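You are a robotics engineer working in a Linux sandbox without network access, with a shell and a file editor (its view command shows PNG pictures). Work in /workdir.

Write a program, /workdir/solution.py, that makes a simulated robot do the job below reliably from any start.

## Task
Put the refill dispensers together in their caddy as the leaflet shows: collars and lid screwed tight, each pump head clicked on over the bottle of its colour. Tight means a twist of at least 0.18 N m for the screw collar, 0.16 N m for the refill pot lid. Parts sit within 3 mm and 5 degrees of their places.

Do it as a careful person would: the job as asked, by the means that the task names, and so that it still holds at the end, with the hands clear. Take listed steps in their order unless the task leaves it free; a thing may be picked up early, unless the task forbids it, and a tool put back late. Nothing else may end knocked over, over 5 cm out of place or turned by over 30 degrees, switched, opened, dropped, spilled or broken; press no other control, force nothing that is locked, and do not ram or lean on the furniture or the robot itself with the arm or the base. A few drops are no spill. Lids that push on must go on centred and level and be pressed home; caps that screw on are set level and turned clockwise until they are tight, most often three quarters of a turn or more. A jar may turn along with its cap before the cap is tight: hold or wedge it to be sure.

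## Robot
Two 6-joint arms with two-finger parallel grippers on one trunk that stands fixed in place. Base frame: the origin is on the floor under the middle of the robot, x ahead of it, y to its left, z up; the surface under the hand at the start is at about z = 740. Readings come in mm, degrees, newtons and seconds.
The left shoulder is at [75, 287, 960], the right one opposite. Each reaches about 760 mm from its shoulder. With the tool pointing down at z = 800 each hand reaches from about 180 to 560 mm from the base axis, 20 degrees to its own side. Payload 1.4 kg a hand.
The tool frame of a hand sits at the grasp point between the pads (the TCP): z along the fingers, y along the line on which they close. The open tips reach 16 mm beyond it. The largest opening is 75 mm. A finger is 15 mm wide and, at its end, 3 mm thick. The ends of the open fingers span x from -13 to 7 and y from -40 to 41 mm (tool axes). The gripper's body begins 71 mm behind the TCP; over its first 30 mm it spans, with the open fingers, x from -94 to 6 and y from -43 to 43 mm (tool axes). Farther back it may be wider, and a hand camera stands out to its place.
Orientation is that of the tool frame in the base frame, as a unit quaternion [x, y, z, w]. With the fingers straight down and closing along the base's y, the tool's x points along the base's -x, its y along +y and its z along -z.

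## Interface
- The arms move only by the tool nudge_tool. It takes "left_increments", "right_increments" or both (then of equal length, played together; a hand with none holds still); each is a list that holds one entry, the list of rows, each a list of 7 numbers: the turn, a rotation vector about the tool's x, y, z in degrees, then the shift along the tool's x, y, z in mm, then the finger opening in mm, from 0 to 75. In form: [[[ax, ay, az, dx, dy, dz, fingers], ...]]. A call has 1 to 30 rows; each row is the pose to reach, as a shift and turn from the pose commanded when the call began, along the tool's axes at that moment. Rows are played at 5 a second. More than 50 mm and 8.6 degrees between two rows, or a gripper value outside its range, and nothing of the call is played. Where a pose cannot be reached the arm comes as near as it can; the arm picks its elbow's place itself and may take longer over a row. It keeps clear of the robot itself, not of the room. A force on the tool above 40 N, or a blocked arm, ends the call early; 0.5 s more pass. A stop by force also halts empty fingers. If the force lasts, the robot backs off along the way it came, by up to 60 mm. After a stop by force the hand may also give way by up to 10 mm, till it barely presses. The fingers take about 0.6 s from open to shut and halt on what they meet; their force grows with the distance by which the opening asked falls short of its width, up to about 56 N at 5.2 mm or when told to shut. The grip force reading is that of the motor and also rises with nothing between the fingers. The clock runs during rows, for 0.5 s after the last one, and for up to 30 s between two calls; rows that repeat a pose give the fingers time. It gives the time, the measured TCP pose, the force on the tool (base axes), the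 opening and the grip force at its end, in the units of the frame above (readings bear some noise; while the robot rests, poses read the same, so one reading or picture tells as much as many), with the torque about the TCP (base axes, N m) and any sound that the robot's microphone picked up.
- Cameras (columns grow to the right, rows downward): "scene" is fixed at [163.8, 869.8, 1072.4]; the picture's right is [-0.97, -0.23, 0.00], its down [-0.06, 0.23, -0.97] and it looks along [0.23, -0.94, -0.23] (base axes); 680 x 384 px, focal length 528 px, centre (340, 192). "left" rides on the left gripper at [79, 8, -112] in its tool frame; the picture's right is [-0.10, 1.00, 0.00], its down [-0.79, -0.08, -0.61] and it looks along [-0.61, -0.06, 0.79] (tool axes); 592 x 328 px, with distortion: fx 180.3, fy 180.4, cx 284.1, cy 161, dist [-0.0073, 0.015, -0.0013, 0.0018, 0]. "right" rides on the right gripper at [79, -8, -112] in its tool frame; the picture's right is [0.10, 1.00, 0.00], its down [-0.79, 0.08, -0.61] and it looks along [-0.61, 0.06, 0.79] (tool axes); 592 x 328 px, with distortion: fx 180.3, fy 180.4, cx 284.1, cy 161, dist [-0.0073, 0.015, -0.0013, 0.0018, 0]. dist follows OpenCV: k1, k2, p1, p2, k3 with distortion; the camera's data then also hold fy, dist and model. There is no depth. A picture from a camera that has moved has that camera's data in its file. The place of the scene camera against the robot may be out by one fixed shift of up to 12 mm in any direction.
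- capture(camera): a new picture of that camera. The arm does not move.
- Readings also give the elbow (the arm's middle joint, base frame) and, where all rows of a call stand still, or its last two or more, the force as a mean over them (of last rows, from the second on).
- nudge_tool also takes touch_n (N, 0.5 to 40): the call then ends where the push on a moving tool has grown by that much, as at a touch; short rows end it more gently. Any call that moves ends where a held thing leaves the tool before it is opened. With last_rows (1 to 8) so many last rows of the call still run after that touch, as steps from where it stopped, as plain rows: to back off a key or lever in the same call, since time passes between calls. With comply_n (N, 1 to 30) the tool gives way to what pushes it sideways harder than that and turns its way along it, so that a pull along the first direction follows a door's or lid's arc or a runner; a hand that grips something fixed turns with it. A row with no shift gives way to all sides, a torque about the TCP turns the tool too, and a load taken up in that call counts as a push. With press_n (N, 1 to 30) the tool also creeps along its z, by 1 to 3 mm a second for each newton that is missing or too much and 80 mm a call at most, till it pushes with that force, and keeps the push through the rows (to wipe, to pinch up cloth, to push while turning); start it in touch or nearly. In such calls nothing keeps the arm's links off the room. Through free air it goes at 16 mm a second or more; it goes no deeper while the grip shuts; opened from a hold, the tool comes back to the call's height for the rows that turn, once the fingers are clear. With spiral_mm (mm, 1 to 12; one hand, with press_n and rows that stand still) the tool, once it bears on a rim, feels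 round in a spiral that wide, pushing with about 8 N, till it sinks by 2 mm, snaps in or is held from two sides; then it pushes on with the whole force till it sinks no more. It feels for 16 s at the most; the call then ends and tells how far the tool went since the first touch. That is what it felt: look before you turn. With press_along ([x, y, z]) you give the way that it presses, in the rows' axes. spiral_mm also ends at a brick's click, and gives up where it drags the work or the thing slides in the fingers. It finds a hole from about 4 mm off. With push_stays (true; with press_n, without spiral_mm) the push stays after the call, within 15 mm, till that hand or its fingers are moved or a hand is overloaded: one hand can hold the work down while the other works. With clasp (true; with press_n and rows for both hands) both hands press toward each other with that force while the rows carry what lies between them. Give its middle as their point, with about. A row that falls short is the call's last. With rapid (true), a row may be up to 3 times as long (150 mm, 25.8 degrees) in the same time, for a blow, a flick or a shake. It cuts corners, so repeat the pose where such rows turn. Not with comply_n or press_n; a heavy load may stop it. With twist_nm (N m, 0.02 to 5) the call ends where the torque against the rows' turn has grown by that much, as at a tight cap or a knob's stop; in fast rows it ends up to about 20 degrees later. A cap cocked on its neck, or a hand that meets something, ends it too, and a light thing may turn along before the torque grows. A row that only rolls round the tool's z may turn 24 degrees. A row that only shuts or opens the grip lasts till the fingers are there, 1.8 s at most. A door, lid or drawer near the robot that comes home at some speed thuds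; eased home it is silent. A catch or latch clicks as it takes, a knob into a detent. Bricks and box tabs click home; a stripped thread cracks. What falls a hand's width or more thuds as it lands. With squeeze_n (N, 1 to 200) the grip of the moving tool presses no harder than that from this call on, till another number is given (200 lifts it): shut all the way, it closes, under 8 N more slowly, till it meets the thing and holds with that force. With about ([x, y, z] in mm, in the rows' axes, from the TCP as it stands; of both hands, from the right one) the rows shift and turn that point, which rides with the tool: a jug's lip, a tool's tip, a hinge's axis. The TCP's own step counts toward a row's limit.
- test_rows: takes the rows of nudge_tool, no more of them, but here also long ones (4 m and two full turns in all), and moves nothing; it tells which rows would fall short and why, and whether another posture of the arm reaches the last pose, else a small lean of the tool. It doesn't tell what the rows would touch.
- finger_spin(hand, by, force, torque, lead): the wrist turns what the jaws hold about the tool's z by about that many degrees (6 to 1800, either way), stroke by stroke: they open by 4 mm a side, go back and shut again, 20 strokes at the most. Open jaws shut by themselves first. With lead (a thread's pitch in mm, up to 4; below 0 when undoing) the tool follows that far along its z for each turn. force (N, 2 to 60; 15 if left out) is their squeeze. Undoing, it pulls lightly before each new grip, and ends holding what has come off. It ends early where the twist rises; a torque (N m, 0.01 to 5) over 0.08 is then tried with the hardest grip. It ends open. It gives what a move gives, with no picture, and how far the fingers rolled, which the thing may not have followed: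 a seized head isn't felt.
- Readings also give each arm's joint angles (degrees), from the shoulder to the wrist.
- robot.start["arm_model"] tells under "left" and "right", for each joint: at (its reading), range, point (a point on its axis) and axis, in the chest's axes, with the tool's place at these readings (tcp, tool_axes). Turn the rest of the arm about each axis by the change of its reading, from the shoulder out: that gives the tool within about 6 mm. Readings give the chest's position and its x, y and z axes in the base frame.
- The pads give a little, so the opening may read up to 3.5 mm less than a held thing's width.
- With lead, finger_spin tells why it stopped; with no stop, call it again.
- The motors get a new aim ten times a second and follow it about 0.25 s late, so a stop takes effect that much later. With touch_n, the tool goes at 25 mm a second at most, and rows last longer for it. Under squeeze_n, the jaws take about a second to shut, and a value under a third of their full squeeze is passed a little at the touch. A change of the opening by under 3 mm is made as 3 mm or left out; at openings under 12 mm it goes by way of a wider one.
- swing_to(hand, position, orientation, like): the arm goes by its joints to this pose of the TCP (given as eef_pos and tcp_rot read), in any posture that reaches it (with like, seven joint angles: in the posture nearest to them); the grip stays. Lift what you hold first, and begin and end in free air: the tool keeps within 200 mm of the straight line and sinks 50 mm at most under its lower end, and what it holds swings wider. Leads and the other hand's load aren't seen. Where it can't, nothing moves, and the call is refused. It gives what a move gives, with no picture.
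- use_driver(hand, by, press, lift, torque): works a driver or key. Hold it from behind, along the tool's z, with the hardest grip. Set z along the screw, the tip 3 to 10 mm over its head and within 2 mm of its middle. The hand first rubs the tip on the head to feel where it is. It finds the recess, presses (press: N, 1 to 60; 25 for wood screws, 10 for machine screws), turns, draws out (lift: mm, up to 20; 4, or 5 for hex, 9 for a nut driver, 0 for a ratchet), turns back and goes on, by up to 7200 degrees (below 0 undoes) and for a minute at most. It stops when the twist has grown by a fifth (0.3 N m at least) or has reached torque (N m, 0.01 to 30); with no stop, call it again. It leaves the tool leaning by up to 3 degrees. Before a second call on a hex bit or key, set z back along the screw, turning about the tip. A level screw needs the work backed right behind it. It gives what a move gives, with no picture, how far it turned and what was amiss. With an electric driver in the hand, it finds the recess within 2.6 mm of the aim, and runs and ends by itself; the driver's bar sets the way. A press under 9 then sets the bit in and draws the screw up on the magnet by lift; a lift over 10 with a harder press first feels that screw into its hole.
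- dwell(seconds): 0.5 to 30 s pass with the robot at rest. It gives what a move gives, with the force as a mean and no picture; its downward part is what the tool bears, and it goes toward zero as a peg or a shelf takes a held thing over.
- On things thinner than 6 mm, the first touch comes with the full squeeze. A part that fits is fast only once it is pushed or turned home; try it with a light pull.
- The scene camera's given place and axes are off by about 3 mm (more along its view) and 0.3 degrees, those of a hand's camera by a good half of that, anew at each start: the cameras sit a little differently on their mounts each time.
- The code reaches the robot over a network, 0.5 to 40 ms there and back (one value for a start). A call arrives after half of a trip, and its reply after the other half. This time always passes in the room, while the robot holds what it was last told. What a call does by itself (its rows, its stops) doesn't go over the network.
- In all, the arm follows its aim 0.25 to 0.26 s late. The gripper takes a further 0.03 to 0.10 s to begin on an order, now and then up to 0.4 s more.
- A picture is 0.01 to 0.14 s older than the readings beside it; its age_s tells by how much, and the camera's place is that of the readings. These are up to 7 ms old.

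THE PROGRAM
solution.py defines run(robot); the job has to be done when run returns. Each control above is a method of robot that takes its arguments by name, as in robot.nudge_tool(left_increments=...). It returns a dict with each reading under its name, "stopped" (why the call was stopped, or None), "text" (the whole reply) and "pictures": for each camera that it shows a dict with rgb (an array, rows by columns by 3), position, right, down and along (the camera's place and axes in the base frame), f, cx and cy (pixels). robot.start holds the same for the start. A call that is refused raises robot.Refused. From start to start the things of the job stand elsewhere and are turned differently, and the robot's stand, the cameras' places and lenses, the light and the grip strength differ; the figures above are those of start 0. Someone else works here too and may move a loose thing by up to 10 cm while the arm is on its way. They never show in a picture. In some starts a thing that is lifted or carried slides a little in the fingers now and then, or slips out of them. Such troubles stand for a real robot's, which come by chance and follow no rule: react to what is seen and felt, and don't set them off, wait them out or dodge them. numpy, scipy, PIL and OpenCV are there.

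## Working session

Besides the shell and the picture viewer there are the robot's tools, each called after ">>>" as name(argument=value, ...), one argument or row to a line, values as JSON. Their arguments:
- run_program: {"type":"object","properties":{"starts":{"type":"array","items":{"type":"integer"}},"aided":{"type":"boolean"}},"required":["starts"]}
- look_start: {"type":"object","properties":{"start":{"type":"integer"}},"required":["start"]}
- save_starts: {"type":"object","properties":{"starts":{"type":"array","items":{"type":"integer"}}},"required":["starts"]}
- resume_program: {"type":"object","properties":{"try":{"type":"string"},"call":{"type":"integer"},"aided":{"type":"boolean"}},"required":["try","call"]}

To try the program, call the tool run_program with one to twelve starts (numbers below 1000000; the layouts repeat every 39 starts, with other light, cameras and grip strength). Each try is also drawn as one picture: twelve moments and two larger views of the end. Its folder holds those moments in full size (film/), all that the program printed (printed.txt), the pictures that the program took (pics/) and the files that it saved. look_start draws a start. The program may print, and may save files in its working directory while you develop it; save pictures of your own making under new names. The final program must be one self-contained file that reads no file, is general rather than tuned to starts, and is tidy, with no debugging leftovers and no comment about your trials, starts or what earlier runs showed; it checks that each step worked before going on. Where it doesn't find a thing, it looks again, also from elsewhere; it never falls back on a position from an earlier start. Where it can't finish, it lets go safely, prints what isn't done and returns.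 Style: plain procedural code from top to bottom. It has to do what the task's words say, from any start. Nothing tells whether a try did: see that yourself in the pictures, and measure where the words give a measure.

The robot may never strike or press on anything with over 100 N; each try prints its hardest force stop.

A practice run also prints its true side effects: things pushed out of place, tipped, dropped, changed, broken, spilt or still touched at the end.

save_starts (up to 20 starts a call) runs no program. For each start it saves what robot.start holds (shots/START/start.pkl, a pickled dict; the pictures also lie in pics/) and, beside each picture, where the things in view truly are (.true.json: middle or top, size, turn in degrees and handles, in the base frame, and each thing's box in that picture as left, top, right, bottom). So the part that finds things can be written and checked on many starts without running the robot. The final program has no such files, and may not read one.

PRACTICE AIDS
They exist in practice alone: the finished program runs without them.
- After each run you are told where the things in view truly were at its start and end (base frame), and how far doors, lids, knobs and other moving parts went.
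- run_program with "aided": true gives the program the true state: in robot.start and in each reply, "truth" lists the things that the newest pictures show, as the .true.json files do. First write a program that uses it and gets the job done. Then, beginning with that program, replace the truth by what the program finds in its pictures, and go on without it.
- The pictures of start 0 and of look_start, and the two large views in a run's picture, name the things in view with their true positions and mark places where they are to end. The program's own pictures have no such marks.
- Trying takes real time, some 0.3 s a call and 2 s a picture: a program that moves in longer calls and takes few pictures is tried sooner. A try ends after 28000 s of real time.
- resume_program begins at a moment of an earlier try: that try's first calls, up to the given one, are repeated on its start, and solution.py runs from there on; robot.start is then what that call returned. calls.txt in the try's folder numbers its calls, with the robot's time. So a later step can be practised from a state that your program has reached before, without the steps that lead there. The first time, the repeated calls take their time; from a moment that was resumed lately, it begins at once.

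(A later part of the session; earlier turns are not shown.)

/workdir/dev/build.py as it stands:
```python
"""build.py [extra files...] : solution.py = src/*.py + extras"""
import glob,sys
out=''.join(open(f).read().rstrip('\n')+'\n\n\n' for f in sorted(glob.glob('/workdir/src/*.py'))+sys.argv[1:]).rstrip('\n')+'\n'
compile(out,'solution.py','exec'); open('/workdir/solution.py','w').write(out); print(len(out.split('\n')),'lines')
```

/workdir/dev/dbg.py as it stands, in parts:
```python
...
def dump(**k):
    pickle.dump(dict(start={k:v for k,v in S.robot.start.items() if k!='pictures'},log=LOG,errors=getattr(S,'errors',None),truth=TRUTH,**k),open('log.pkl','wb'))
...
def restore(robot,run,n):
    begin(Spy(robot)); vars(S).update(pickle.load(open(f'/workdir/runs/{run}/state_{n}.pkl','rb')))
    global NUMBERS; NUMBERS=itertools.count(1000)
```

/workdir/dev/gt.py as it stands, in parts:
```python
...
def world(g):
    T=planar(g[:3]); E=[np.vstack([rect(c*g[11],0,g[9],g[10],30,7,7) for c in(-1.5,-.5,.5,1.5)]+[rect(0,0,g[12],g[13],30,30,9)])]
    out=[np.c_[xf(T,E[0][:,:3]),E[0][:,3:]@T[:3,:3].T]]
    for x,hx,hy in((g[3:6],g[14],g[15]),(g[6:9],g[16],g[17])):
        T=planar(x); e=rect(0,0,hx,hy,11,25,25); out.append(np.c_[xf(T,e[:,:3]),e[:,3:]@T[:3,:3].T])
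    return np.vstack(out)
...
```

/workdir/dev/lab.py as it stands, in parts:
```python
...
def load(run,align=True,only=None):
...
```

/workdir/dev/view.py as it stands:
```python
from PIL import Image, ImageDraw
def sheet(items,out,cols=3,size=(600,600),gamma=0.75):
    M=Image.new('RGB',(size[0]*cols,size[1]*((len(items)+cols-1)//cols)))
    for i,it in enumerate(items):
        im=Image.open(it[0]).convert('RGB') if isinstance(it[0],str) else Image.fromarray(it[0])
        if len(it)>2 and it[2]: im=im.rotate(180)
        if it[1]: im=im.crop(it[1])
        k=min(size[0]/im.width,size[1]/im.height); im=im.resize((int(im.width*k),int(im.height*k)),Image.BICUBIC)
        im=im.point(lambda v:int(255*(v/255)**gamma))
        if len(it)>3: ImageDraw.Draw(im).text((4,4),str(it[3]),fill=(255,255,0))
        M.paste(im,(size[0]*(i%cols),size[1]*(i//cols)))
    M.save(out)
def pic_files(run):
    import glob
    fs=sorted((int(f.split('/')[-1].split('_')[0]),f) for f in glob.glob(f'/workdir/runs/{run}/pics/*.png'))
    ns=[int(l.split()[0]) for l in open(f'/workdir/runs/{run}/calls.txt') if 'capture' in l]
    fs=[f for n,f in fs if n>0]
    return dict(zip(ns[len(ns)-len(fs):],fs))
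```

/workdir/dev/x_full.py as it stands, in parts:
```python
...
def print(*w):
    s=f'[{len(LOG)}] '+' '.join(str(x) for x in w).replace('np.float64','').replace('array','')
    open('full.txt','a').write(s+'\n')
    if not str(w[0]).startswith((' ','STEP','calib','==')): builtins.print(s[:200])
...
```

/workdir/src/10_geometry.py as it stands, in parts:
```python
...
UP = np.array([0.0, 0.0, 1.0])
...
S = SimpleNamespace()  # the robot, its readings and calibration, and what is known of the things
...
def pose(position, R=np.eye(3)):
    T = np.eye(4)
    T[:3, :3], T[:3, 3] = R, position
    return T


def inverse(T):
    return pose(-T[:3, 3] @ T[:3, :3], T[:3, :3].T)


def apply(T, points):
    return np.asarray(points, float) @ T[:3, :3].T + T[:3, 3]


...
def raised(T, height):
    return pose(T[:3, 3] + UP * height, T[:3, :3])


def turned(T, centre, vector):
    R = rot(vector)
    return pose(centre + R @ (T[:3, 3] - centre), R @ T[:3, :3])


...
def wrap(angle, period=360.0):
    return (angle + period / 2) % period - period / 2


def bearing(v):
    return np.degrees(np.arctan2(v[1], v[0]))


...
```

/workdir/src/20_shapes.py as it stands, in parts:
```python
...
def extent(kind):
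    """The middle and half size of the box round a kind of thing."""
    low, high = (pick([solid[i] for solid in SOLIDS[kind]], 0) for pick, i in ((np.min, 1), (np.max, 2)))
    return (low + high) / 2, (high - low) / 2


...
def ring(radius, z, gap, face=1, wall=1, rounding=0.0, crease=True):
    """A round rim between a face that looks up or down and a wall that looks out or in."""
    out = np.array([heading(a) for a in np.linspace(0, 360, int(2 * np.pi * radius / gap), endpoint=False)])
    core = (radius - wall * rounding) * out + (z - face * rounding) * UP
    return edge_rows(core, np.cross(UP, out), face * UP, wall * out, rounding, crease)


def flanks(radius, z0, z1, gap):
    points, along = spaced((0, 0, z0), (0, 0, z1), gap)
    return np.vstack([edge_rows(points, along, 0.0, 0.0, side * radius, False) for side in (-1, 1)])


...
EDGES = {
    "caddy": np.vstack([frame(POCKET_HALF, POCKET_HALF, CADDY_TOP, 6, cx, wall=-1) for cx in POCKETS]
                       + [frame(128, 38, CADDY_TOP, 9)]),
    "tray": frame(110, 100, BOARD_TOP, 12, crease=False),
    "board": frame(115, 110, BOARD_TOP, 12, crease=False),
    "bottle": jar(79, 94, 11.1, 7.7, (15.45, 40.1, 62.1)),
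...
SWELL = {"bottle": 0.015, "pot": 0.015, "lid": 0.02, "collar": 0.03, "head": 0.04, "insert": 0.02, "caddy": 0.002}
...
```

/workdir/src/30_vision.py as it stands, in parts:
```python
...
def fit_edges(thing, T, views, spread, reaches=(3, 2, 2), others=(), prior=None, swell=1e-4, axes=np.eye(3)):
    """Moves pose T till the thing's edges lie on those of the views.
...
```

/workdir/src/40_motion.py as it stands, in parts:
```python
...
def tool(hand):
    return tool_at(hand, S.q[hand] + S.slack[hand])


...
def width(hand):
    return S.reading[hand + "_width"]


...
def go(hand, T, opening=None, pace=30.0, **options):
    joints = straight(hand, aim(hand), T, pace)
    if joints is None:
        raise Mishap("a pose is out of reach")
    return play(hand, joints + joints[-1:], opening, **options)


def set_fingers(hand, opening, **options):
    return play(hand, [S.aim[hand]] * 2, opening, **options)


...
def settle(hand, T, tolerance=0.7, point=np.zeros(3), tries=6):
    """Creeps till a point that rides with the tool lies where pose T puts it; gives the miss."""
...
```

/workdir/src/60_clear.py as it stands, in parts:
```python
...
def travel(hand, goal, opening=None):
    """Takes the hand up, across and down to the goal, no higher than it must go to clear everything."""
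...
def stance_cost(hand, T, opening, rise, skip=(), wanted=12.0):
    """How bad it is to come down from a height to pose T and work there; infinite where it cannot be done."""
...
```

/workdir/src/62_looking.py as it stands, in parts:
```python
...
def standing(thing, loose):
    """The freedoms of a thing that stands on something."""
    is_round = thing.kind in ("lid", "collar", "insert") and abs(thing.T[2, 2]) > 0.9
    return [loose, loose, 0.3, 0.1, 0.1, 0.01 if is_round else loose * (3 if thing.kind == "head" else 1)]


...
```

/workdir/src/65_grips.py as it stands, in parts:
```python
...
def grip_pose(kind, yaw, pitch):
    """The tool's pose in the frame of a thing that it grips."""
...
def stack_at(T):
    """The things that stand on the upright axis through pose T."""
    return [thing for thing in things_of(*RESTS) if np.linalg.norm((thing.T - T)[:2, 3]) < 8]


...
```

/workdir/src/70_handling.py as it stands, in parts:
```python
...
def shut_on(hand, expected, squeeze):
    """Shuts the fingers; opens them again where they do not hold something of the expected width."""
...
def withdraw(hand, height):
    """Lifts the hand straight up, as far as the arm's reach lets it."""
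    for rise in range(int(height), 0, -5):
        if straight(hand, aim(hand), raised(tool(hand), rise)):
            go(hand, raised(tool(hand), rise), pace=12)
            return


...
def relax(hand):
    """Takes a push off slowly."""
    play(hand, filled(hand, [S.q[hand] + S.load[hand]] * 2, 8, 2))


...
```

View /workdir/tmp/a.png

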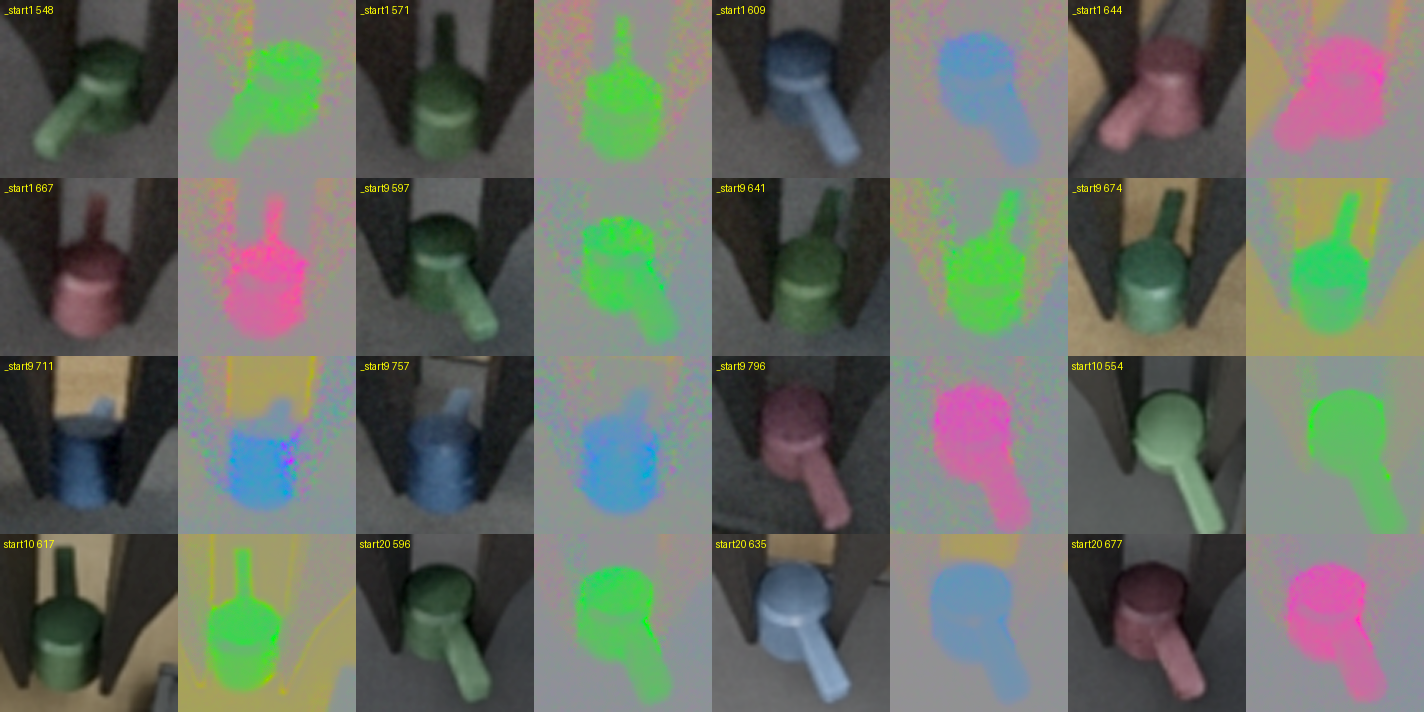

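```bash
cd /workdir; export OMP_NUM_THREADS=1 OPENBLAS_NUM_THREADS=1; rm -f tmp/a.png; cat > tmp/c.py <<'E'
exec(open('/workdir/dev/lab.py').read()); exec(open('/workdir/dev/world.py').read())
G=pickle.load(open('tmp/held.pkl','rb')); it=[]
def variant(v,k):
    w=SimpleNamespace(**vars(v)); im=v.lens['rgb'].astype(np.float32)
    if k==0: w.image=im
    if k==1: w.image=60*np.log(im+15)
    if k>=2:
        m=im.mean(2,keepdims=True); l=np.log(im+15); lm=l.mean(2,keepdims=True)
        w.image=np.dstack([(l-lm)*(200 if k==2 else 130),lm*(0 if k==2 else 70)]).astype(np.float32)
        w.free=cv2.dilate(v.free,np.ones((9,9),np.uint8))
    return w
E=[]
for g in G:
    if g['kind']!='head': continue
    th=SimpleNamespace(kind='head'); row=[]
    for v in g['views'][:2]:
        P=v.tool@g['held']; ce=apply(P,extent('head')[0])
        tr=min((t for t in v.truth if t['name']=='pump head'),key=lambda t:np.linalg.norm(apply(g['A'],t['centre'])-ce)); ty=tr['yaw']+bearing(g['A'][:,0])
        s=f"{g['run'][-7:]} {v.n} was {wrap(bearing(P[:,0])-ty):5.1f}"; es=[]
        for k in range(4):
            w=variant(v,k); H=g['held'].copy(); H[1,3]=0; P0=v.tool@H
            fits=[fit_edges(th,turned(pose(P0[:3,3]+v.tool[:3,1]*y,P0[:3,:3]),P0[:3,3]+v.tool[:3,1]*y,UP*a),[w],[1.5,1.5,.3,.1,.1,5],(3,2,2),(),None,0.04) for a in (-10,-5,0,5,10) for y in (-1.5,0,1.5)]
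            f=max(fits,key=lambda f:f.match); e=wrap(bearing(f.T[:,0])-ty); es.append(e)
            s+=f" | {e:5.1f} m{f.match:.2f} n{f.count} y{(inverse(v.tool)@f.T)[1,3]:4.1f} dx{(inverse(v.tool)@f.T-H)[0,3]:4.1f} s{f.size:5.2f}"
        print(s); E.append(es)
print(np.sqrt((np.array(E)**2).mean(0)),np.median(np.abs(E),0))
E
python3 tmp/c.py
```

```text
_start1 546 was  -3.2 |  -2.9 m0.65 n29 y-1.1 dx-0.0 s-0.05 |   1.6 m0.68 n27 y 0.5 dx 0.3 s-0.04 |   3.1 m0.62 n55 y-1.7 dx 0.4 s-0.07 |  -0.3 m0.69 n47 y-1.8 dx 1.1 s-0.03
_start1 548 was  -3.1 |  -3.4 m0.70 n29 y-0.9 dx 0.2 s-0.04 |  -4.4 m0.71 n28 y-1.2 dx 0.6 s-0.05 |   1.6 m0.62 n47 y-1.1 dx 0.4 s-0.04 |   0.5 m0.75 n51 y-1.5 dx 0.7 s-0.04
_start1 569 was   1.8 |   0.7 m0.79 n36 y-2.1 dx 0.1 s-0.00 |   0.8 m0.83 n36 y-1.9 dx 0.0 s-0.02 |  13.4 m0.67 n49 y-2.0 dx 0.2 s-0.01 |   4.1 m0.77 n53 y-3.1 dx-0.1 s-0.03
_start1 571 was   1.8 |  -1.7 m0.86 n36 y-1.4 dx-0.1 s-0.03 |  -2.9 m0.84 n35 y-1.0 dx-0.0 s-0.04 |  10.7 m0.65 n46 y-1.0 dx 0.3 s-0.01 |   0.3 m0.82 n55 y-2.0 dx-0.0 s-0.04
_start1 607 was  -7.0 |   0.5 m0.87 n24 y-2.1 dx-0.2 s-0.02 |  -0.0 m0.89 n25 y-2.1 dx-0.0 s-0.02 |  -1.4 m0.71 n53 y-2.2 dx 0.4 s-0.01 |  -1.1 m0.88 n52 y-2.6 dx 0.1 s-0.02
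_start1 609 was  -7.0 |   0.5 m0.80 n25 y-2.1 dx-0.1 s-0.02 |   0.5 m0.72 n25 y-2.0 dx 0.0 s-0.02 |  -0.5 m0.66 n47 y-1.3 dx 0.1 s-0.04 |   1.1 m0.75 n51 y-1.8 dx 0.2 s-0.02
_start1 642 was   1.3 |  -2.3 m0.75 n26 y-1.0 dx-0.1 s 0.01 |   3.3 m0.69 n28 y-1.0 dx 0.0 s 0.01 |   2.8 m0.61 n53 y-1.8 dx 1.0 s 0.02 |   0.3 m0.73 n52 y-1.9 dx 0.5 s 0.01
_start1 644 was   1.3 |  -5.2 m0.69 n25 y-1.7 dx 0.0 s 0.01 |   1.4 m0.67 n28 y-1.7 dx 0.2 s 0.01 |  -9.1 m0.63 n50 y-1.9 dx 1.2 s 0.02 |  -0.7 m0.69 n52 y-2.5 dx 0.4 s 0.01
_start1 665 was  -3.9 |  -4.5 m0.82 n25 y-1.7 dx-0.0 s-0.02 |  -5.1 m0.86 n25 y-1.6 dx 0.4 s-0.03 |  -0.8 m0.68 n50 y-1.1 dx 0.7 s-0.02 |   0.6 m0.75 n51 y-1.8 dx 0.5 s-0.03
_start1 667 was  -3.9 |  -5.0 m0.94 n26 y-1.1 dx 0.4 s-0.04 |  -4.2 m0.91 n25 y-1.7 dx 0.6 s-0.03 |  -1.8 m0.70 n51 y-0.8 dx 0.2 s-0.00 |  -1.1 m0.71 n51 y-1.6 dx 0.7 s-0.04
_start9 595 was   1.1 |   2.3 m0.79 n24 y 0.6 dx 0.1 s-0.05 |  -0.2 m0.87 n25 y-0.5 dx 1.2 s-0.02 |  -1.2 m0.72 n41 y-1.0 dx 1.7 s-0.02 |   0.4 m0.89 n41 y-0.3 dx 1.3 s-0.01
_start9 597 was   1.0 |  -2.8 m0.78 n24 y-1.5 dx 0.5 s-0.02 |  -0.9 m0.74 n24 y-0.8 dx 1.1 s-0.02 |  -1.9 m0.67 n40 y-0.9 dx 1.6 s-0.03 |  -0.1 m0.78 n41 y-0.4 dx 1.2 s-0.02
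_start9 639 was   1.7 |  -1.4 m0.78 n23 y-0.3 dx-1.7 s-0.03 |  -0.5 m0.83 n23 y-0.6 dx-1.7 s-0.03 |  -4.9 m0.73 n44 y-0.1 dx-1.2 s-0.02 |  -1.7 m0.75 n45 y-0.3 dx-1.3 s-0.01
_start9 641 was   1.7 |   0.1 m0.78 n23 y-0.7 dx-1.3 s-0.01 |   0.0 m0.77 n24 y-0.8 dx-1.2 s-0.01 |  -2.3 m0.79 n46 y-0.1 dx-1.2 s-0.03 |  -1.8 m0.79 n42 y-0.3 dx-1.4 s-0.02
_start9 672 was  -0.7 |   0.3 m0.84 n24 y-0.8 dx-0.0 s 0.02 |   1.1 m0.87 n23 y-1.1 dx-0.5 s-0.02 |   1.9 m0.85 n45 y-0.4 dx-0.4 s-0.04 |  -0.3 m0.96 n46 y-0.3 dx-0.6 s-0.03
_start9 674 was  -0.7 |  -1.0 m0.94 n23 y-0.3 dx-0.6 s-0.02 |   0.4 m0.84 n23 y-0.9 dx-0.6 s-0.03 |  -2.7 m0.76 n41 y-0.3 dx-0.0 s-0.06 |  -0.0 m0.95 n47 y-0.5 dx-0.4 s-0.04
_start9 709 was  -4.1 |  -4.6 m0.83 n24 y-0.1 dx-0.1 s-0.00 |  -4.4 m0.76 n24 y-0.2 dx 0.0 s-0.00 |   0.1 m0.69 n50 y-0.8 dx 0.2 s-0.00 |  -4.2 m0.74 n48 y-0.5 dx 0.0 s 0.00
_start9 711 was  -4.1 |  -4.4 m0.99 n23 y 0.2 dx-0.2 s 0.00 | -18.1 m0.96 n16 y-1.5 dx 0.1 s 0.00 |   1.5 m0.91 n53 y-1.1 dx 0.4 s-0.00 | -18.8 m0.92 n39 y-0.8 dx 0.1 s 0.00
_start9 755 was  -1.2 |  -0.9 m0.93 n25 y-0.2 dx 0.0 s 0.01 |  -0.4 m0.87 n25 y-0.2 dx 0.2 s 0.01 |   2.5 m0.74 n48 y-0.8 dx 0.3 s 0.03 |   0.6 m0.91 n43 y-0.6 dx 0.4 s 0.01
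_start9 757 was  -1.1 | -14.6 m0.88 n18 y-1.2 dx 0.0 s 0.01 |   0.2 m0.76 n25 y-0.3 dx 0.1 s 0.01 |  -1.4 m0.84 n47 y-0.2 dx 0.2 s-0.01 |  -0.7 m0.87 n44 y-0.0 dx 0.1 s-0.01
_start9 794 was   1.8 |   2.1 m0.82 n30 y 0.2 dx-0.1 s-0.01 |   2.0 m0.89 n30 y 0.2 dx 0.1 s-0.01 |   3.4 m0.72 n41 y-0.3 dx 0.3 s 0.03 |   2.4 m0.90 n44 y 0.4 dx-0.1 s-0.00
_start9 796 was   1.8 |   0.7 m0.86 n30 y-0.4 dx-0.0 s-0.01 |   0.2 m0.87 n30 y-0.5 dx 0.0 s-0.00 |  -0.7 m0.67 n41 y-0.1 dx 0.3 s 0.02 |   0.4 m0.88 n42 y-0.3 dx-0.1 s 0.01
start10 552 was  -1.3 |   0.6 m0.96 n28 y-0.1 dx 0.7 s-0.01 |   2.0 m0.92 n27 y 0.5 dx 0.6 s 0.02 |  -0.3 m0.62 n46 y-0.3 dx 1.7 s 0.12 |   3.7 m0.88 n51 y 1.0 dx 0.5 s 0.02
start10 554 was  -1.4 |   0.9 m0.93 n27 y 0.2 dx 0.3 s 0.02 |   1.4 m0.90 n27 y 0.4 dx 0.4 s 0.03 |  -0.7 m0.54 n46 y 0.1 dx 1.3 s 0.06 |   3.6 m0.93 n51 y 1.1 dx 0.5 s 0.02
start10 615 was  -1.5 |   0.8 m0.92 n26 y-0.7 dx-0.2 s-0.02 |   0.7 m0.94 n26 y-0.4 dx-0.1 s-0.02 |  -5.1 m0.76 n44 y-0.2 dx 0.2 s-0.06 |   0.6 m0.94 n46 y-0.6 dx-0.2 s-0.03
start10 617 was  -1.3 |  -0.9 m0.94 n35 y-0.2 dx-0.2 s-0.03 |   1.5 m0.88 n27 y-0.6 dx-0.2 s-0.03 |   3.0 m0.77 n46 y-0.2 dx 0.4 s-0.07 |  -0.5 m0.95 n46 y-0.3 dx-0.2 s-0.04
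start20 594 was   0.3 |  -0.6 m0.83 n27 y 0.6 dx 0.0 s-0.00 |  -1.1 m0.84 n27 y 0.5 dx 0.1 s-0.00 |  -1.6 m0.63 n53 y 1.3 dx 0.7 s-0.00 |   0.7 m0.82 n52 y 1.2 dx 0.1 s-0.01
start20 596 was   0.3 |  -1.3 m0.84 n27 y 0.5 dx-0.0 s-0.01 |  -1.6 m0.82 n27 y 0.4 dx 0.1 s-0.01 |  -1.6 m0.67 n51 y 1.3 dx 0.2 s-0.03 |   0.2 m0.88 n51 y 1.1 dx 0.1 s-0.01
start20 633 was   0.7 |  -1.1 m0.87 n29 y 0.3 dx-0.0 s-0.01 |  -2.2 m0.87 n28 y 0.1 dx-0.1 s-0.01 |  -0.9 m0.71 n50 y 0.7 dx-0.0 s 0.04 |   0.7 m0.87 n54 y 1.3 dx 0.0 s-0.00
start20 635 was   0.6 |  -1.8 m0.84 n28 y 0.2 dx-0.2 s 0.01 |  -2.3 m0.83 n29 y 0.1 dx-0.1 s 0.01 |  -0.7 m0.77 n48 y 0.8 dx 0.3 s 0.03 |   0.6 m0.84 n54 y 1.4 dx 0.0 s 0.00
start20 675 was  -0.6 |  -1.5 m0.82 n28 y 0.4 dx-0.1 s-0.01 |  -1.6 m0.90 n28 y 0.4 dx 0.1 s-0.01 |   1.7 m0.68 n42 y 0.2 dx 0.5 s 0.00 |  -1.0 m0.87 n45 y 0.6 dx 0.1 s-0.00
start20 677 was  -0.6 |  -0.4 m0.88 n29 y 0.7 dx 0.1 s-0.01 |   0.1 m0.87 n29 y 0.9 dx 0.2 s-0.01 |  -0.5 m0.74 n54 y 1.3 dx 0.6 s-0.01 |   0.6 m0.91 n48 y 1.1 dx 0.3 s-0.00
[3.48 3.83 4.02 3.7 ] [1.34 1.4  1.67 0.66]
```

```bash
cd /workdir; export OMP_NUM_THREADS=1 OPENBLAS_NUM_THREADS=1; grep checkpoint runs/023_start1/full.txt | tail -4; cat > dev/x6.py <<'E'
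def run(robot):
    import glob
    n=max(int(f.split('_')[-1][:-4]) for f in glob.glob('/workdir/runs/023_start1/state_*.pkl'))
    restore(robot,'023_start1',n); hand='right'; S.working=hand
    head=[t for t in S.things if t.kind=='head' and t.colour=='blue'][0]
    def show(tag):
        r=S.robot.capture(camera=hand)
        print(tag,[(t['name'][-6:],t['centre'],t['yaw']) for t in r['truth'] if t['name'] in('pump head','bottle caddy','toner dispenser','pump insert') and (abs(t['centre'][1]-head.T[1,3])<25 or 'caddy' in t['name'])],round(bearing(tool(hand)[:,1]),1),S.reading[hand+'_ft_torque'],width(hand))
    opts=[(stance_cost(hand,head.T@grip_pose('head',y,p),30,30,stack_at(head.T)),y,p) for y in(270,262,278) for p in (0,7.5,15)]
    c,y,p=min(opts); print(opts); G=head.T@grip_pose('head',y,p)
    travel(hand,raised(G,30),30); show('over')
    settle(hand,raised(G,1),1.0); shut_on(hand,18,30); show('shut')
    c=head.T[:3,3]
    for a in (-3,-6,-9,-12,-20,-12,-6):
        go(hand,turned(raised(G,1),c,UP*a),pace=3); show(a)
    relax(hand); set_fingers(hand,30); withdraw(hand,35); show('end'); dump()
E
python3 dev/build.py dev/dbg.py dev/x6.py
```

```text
[531] == checkpoint 531 the green head on its bottle 55
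[592] == checkpoint 592 the blue head on its bottle 58
[626] == checkpoint 626 the pink head on its bottle 60
[688] == checkpoint 688 the lid on the pot 67
1944 lines
```

>>> resume_program(
  try="023_start1",
  call=688,
  aided=true,
)

```text
start 1: the program ran to its end; ended at 1262 s after 23 calls; force stops 0; side effects: none; picture: runs/025_start1/film.png
truly, at the start (base frame, mm): bottle caddy middle [431.0, 27.0, 755.0], turned -43.0 degrees; cleanser dispenser middle [597.0, 172.0, 787.0], turned -46.0 degrees; pump insert middle [522.0, -178.0, 812.0], turned -91.0 degrees; toner dispenser middle [503.0, 345.0, 795.0], turned -12.0 degrees; pump insert middle [521.0, -248.0, 812.0], turned -91.0 degrees; lotion dispenser middle [627.0, 336.0, 787.0], turned 25.0 degrees; pump insert middle [521.0, -318.0, 812.0], turned -91.0 degrees; refill pot middle [511.0, 270.0, 776.0], turned 66.0 degrees; screw collar middle [470.0, -167.0, 756.0], turned -64.0 degrees; pump head middle [444.0, -244.0, 757.0], turned -36.0 degrees; screw collar middle [620.0, -348.0, 748.0], turned 56.0 degrees; pump head middle [380.0, -299.0, 757.0], turned -101.0 degrees; screw collar middle [608.0, -213.0, 748.0], turned -77.0 degrees; pump head middle [409.0, -153.0, 757.0], turned -100.0 degrees; refill pot lid middle [431.0, 300.0, 756.0], turned -47.0 degrees; bottle board middle [465.0, 300.0, 745.0], turned -90.0 degrees
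truly, at the end (base frame, mm): bottle caddy middle [317.0, 24.0, 755.0], turned 91.0 degrees; cleanser dispenser middle [318.0, -69.0, 795.0], turned -90.0 degrees; pump insert middle [317.0, 56.0, 816.0], turned -74.0 degrees; toner dispenser middle [317.0, -7.0, 795.0], turned -89.0 degrees; pump insert middle [317.0, -7.0, 816.0], turned -90.0 degrees; lotion dispenser middle [316.0, 55.0, 795.0], turned -90.0 degrees; pump insert middle [318.0, -68.0, 816.0], turned -74.0 degrees; refill pot middle [316.0, 117.0, 776.0], turned 91.0 degrees; screw collar middle [318.0, -69.0, 838.0], turned 154.0 degrees; pump head middle [327.0, -69.0, 871.0], turned 89.0 degrees; screw collar middle [316.0, 55.0, 838.0], turned 32.0 degrees; pump head middle [325.0, -7.0, 872.0], turned 89.0 degrees; screw collar middle [317.0, -7.0, 838.0], turned -11.0 degrees; pump head middle [325.0, 56.0, 871.0], turned 93.0 degrees; refill pot lid middle [431.0, 300.0, 756.0], turned -47.0 degrees; bottle board middle [465.0, 300.0, 745.0], turned -90.0 degrees
[(np.float64(0.2064185170318388), 270, 0), (np.float64(0.223464200405909), 270, 7.5), (np.float64(0.2416332696500174), 270, 15), (np.float64(0.27655840836801415), 262, 0), (np.float64(0.3028947736656689), 262, 7.5), (np.float64(0.3280107088917456), 262, 15), (np.float64(0.15254904350219728), 278, 0), (np.float64(0.15654619003513975), 278, 7.5), (np.float64(0.16900669884905395), 278, 15)]
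over [(' caddy', [317.0, 24.0, 755.0], 91.0), ('penser', [317.0, -7.0, 795.0], -89.0), ('insert', [317.0, -7.0, 816.0], -91.0), ('p head', [326.0, -6.0, 871.0], 96.0)] 97.4 [-0.09, 0.0, -0.02] 28.9
shut [(' caddy', [317.0, 24.0, 755.0], 91.0), ('penser', [317.0, -7.0, 795.0], -89.0), ('insert', [317.0, -7.0, 817.0], -91.0), ('p head', [326.0, -7.0, 871.0], 96.0)] 97.5 [-0.04, -0.04, -0.03] 17.3
-3 [(' caddy', [317.0, 24.0, 755.0], 91.0), ('penser', [317.0, -7.0, 795.0], -91.0), ('insert', [317.0, -7.0, 817.0], -92.0), ('p head', [325.0, -7.0, 871.0], 94.0)] 95.3 [0.01, 0.01, 0.06] 17.3
-6 [(' caddy', [317.0, 24.0, 755.0], 91.0), ('penser', [317.0, -7.0, 795.0], -91.0), ('insert', [317.0, -7.0, 817.0], -92.0), ('p head', [325.0, -7.0, 871.0], 91.0)] 92.4 [0.03, 0.08, 0.05] 17.3
-9 [(' caddy', [317.0, 24.0, 755.0], 91.0), ('penser', [317.0, -7.0, 795.0], -91.0), ('insert', [317.0, -7.0, 817.0], -92.0), ('p head', [325.0, -7.0, 871.0], 88.0)] 89.2 [-0.01, -0.02, 0.04] 17.3
-12 [(' caddy', [317.0, 24.0, 755.0], 91.0), ('penser', [317.0, -7.0, 795.0], -91.0), ('insert', [317.0, -7.0, 817.0], -92.0), ('p head', [325.0, -8.0, 871.0], 85.0)] 86.2 [0.02, 0.0, 0.07] 17.3
-20 [(' caddy', [317.0, 24.0, 755.0], 91.0), ('penser', [317.0, -7.0, 795.0], -91.0), ('insert', [317.0, -7.0, 817.0], -92.0), ('p head', [325.0, -9.0, 872.0], 77.0)] 78.2 [0.1, -0.06, 0.08] 17.3
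-12 [(' caddy', [317.0, 24.0, 755.0], 91.0), ('penser', [317.0, -8.0, 796.0], -88.0), ('insert', [318.0, -8.0, 818.0], -89.0), ('p head', [327.0, -10.0, 872.0], 84.0)] 84.9 [0.0, -0.03, -0.03] 17.3
-6 [(' caddy', [317.0, 24.0, 755.0], 91.0), ('penser', [317.0, -8.0, 796.0], -88.0), ('insert', [318.0, -8.0, 818.0], -89.0), ('p head', [327.0, -9.0, 872.0], 89.0)] 90.6 [0.06, -0.01, -0.09] 17.3
end [(' caddy', [317.0, 24.0, 755.0], 91.0), ('penser', [317.0, -7.0, 795.0], -89.0), ('insert', [317.0, -7.0, 816.0], -90.0), ('p head', [325.0, -7.0, 872.0], 89.0)] 90.0 [0.08, -0.08, 0.02] 30.3
```

```bash
cd /workdir; export OMP_NUM_THREADS=1 OPENBLAS_NUM_THREADS=1
cat > tmp/d.py <<'E'
exec(open('/workdir/dev/lab.py').read()); exec(open('/workdir/dev/world.py').read())
G=pickle.load(open('tmp/held.pkl','rb')); it=[]
EDGES['insert']=np.vstack([flanks(2, 0, 58, 8), flanks(6.5, 62, 80, 3), flanks(6, 81, 96.5, 3), flanks(2.9, 96.5, 108.5, 3),
   ring(11.25, 80, 2.5, face=-1, crease=False), ring(11.25, 81, 2.5, crease=False), ring(6.5,62,1.5,face=-1,rounding=1,crease=False)]+2*[ring(2,0,1,face=-1,crease=False)]+[
   ring(6, 96.5, 2, crease=False), ring(2.9, 108.5, 1.5, rounding=0.5, crease=False)])
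def variant(v,k):
    w=SimpleNamespace(**vars(v)); im=v.lens['rgb'].astype(np.float32)
    if k==0: w.image=im
    else:
        l=np.log(im+(15 if k<3 else 50)); lm=l.mean(2,keepdims=True)
        w.image=np.dstack([(l-lm)*(130 if k<3 else 260),lm*(70 if k<3 else 170)]).astype(np.float32)
        if k>=2: w.free=cv2.dilate(v.free,np.ones((7,7),np.uint8))
    return w
for kind in sys.argv[1].split(','):
  for k in range(4):
    R=[]
    for g in G:
        if g['kind']!=kind: continue
        th=SimpleNamespace(kind=kind,T=g['views'][0].tool@g['held']); v=g['views'][0]; w=variant(v,k); H=g['held'].copy()
        if kind=='head': H[1,3]=0
        P0=v.tool@H
        fits=[fit_edges(th,turned(pose(P0[:3,3]+v.tool[:3,1]*y,P0[:3,:3]),P0[:3,3]+v.tool[:3,1]*y,UP*a),[w],standing(th,1.5),(3,2,2),(),None,SWELL[kind]) for a in ((-8,0,8) if kind=='head' else (0,)) for y in (-1.5,0,1.5)]
        f=max(fits,key=lambda f:f.match); H=inverse(v.tool)@f.T
        for v in g['views'][1:3]:
            if (g['run'][-2:],v.n) in (('t0',128),('t9',136),('t9',527),('10',100)): continue
            w=variant(v,k); P=v.tool@H; row=[]
            for d,a in ((0,0),(-3,0),(-6,0),(3,0),(6,0),(9,0),(0,4),(0,-4)):
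                row.append(fit_edges(th,turned(raised(P,-d),v.tool[:3,3]+8*v.tool[:3,2],a*v.tool[:3,1]),[w],[.3,.4,.3,.3,.3,.3],(2,2),(),None,SWELL[kind]/2,v.tool[:3,:3]).match)
            R.append(row)
    R=np.array(R); gap=R[:,0]-R[:,1:6].max(1); g2=R[:,0]-R[:,6:].max(1)
    print(kind,k,len(R),'mean',R.mean(0),'m0 min',np.sort(R[:,0])[:2],'gap',gap.mean().round(2),np.sort(gap)[:3],'tilt gap',g2.mean().round(2),np.sort(g2)[:2])
E
python3 tmp/d.py head,collar,lid,insert,pot,bottle
```

```text
head 0 32 mean [0.81 0.51 0.43 0.56 0.44 0.36 0.78 0.75] m0 min [0.38 0.41] gap 0.18 [-0.24 -0.18 -0.07] tilt gap -0.0 [-0.44 -0.37]
head 1 32 mean [0.77 0.49 0.32 0.5  0.38 0.3  0.7  0.73] m0 min [0.28 0.53] gap 0.2 [-0.25 -0.05 -0.04] tilt gap 0.01 [-0.34 -0.09]
head 2 32 mean [0.79 0.5  0.3  0.57 0.39 0.33 0.72 0.72] m0 min [0.65 0.65] gap 0.18 [-0.02 -0.01  0.  ] tilt gap 0.03 [-0.08 -0.06]
head 3 32 mean [0.84 0.55 0.36 0.62 0.43 0.37 0.78 0.76] m0 min [0.56 0.7 ] gap 0.18 [-0.05 -0.04 -0.01] tilt gap 0.04 [-0.07 -0.06]
collar 0 25 mean [0.87 0.44 0.28 0.54 0.34 0.34 0.75 0.84] m0 min [0.57 0.66] gap 0.26 [-0.  0.  0.] tilt gap 0.03 [-0.17 -0.04]
collar 1 25 mean [0.76 0.43 0.3  0.55 0.36 0.35 0.75 0.77] m0 min [0.46 0.48] gap 0.18 [-0.18 -0.12 -0.08] tilt gap -0.06 [-0.33 -0.3 ]
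collar 2 25 mean [0.77 0.45 0.31 0.56 0.36 0.37 0.77 0.78] m0 min [0.47 0.49] gap 0.16 [-0.18 -0.1  -0.1 ] tilt gap -0.06 [-0.29 -0.27]
collar 3 25 mean [0.83 0.44 0.29 0.6  0.36 0.35 0.79 0.81] m0 min [0.5  0.52] gap 0.18 [-0.12 -0.07 -0.07] tilt gap -0.02 [-0.26 -0.18]
lid 0 6 mean [0.95 0.58 0.21 0.91 0.2  0.19 0.95 0.95] m0 min [0.91 0.93] gap 0.04 [-0.    0.    0.03] tilt gap 0.01 [-0.01 -0.  ]
lid 1 6 mean [0.97 0.5  0.33 0.91 0.26 0.21 0.95 0.98] m0 min [0.9  0.96] gap 0.06 [0.   0.   0.04] tilt gap -0.02 [-0.07 -0.04]
lid 2 6 mean [0.97 0.49 0.33 0.92 0.26 0.23 0.96 0.94] m0 min [0.9  0.96] gap 0.05 [0.   0.02 0.03] tilt gap 0.0 [-0.03 -0.  ]
lid 3 6 mean [0.98 0.51 0.28 0.96 0.25 0.23 0.98 0.96] m0 min [0.94 0.97] gap 0.02 [0. 0. 0.] tilt gap -0.0 [-0. -0.]
insert 0 32 mean [0.79 0.64 0.52 0.77 0.51 0.44 0.72 0.54] m0 min [0.55 0.59] gap 0.01 [-0.17 -0.14 -0.1 ] tilt gap 0.06 [-0.19 -0.15]
insert 1 32 mean [0.65 0.49 0.34 0.61 0.4  0.35 0.57 0.39] m0 min [0.36 0.41] gap 0.02 [-0.17 -0.14 -0.07] tilt gap 0.08 [-0.15 -0.06]
insert 2 32 mean [0.67 0.47 0.33 0.62 0.42 0.36 0.6  0.47] m0 min [0.38 0.4 ] gap 0.04 [-0.09 -0.05 -0.04] tilt gap 0.06 [-0.1  -0.07]
insert 3 32 mean [0.79 0.57 0.44 0.74 0.52 0.44 0.72 0.58] m0 min [0.54 0.56] gap 0.05 [-0.09 -0.08 -0.06] tilt gap 0.07 [-0.11 -0.07]
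pot 0 11 mean [0.95 0.57 0.46 0.66 0.53 0.49 0.65 0.73] m0 min [0.85 0.92] gap 0.29 [0.09 0.14 0.27] tilt gap 0.22 [0.18 0.18]
pot 1 11 mean [0.91 0.65 0.4  0.64 0.47 0.43 0.74 0.65] m0 min [0.78 0.85] gap 0.2 [0.08 0.11 0.13] tilt gap 0.17 [-0.01  0.08]
pot 2 11 mean [0.91 0.64 0.42 0.66 0.46 0.41 0.75 0.66] m0 min [0.79 0.88] gap 0.19 [0.07 0.12 0.13] tilt gap 0.16 [-0.01  0.07]
pot 3 11 mean [0.95 0.67 0.45 0.67 0.51 0.47 0.75 0.71] m0 min [0.88 0.92] gap 0.2 [0.07 0.08 0.15] tilt gap 0.19 [0.1 0.1]
bottle 0 36 mean [0.87 0.57 0.54 0.62 0.59 0.59 0.64 0.68] m0 min [0.54 0.61] gap 0.22 [-0.29 -0.12  0.12] tilt gap 0.17 [-0.17 -0.09]
bottle 1 36 mean [0.86 0.53 0.49 0.58 0.54 0.51 0.66 0.63] m0 min [0.49 0.52] gap 0.25 [-0.31 -0.26  0.07] tilt gap 0.17 [-0.2  -0.06]
bottle 2 36 mean [0.86 0.54 0.49 0.59 0.55 0.52 0.67 0.64] m0 min [0.49 0.52] gap 0.24 [-0.31 -0.25 -0.  ] tilt gap 0.17 [-0.18 -0.05]
bottle 3 36 mean [0.9  0.57 0.55 0.63 0.61 0.59 0.68 0.68] m0 min [0.57 0.59] gap 0.24 [-0.37 -0.15  0.13] tilt gap 0.19 [-0.17 -0.04]
```

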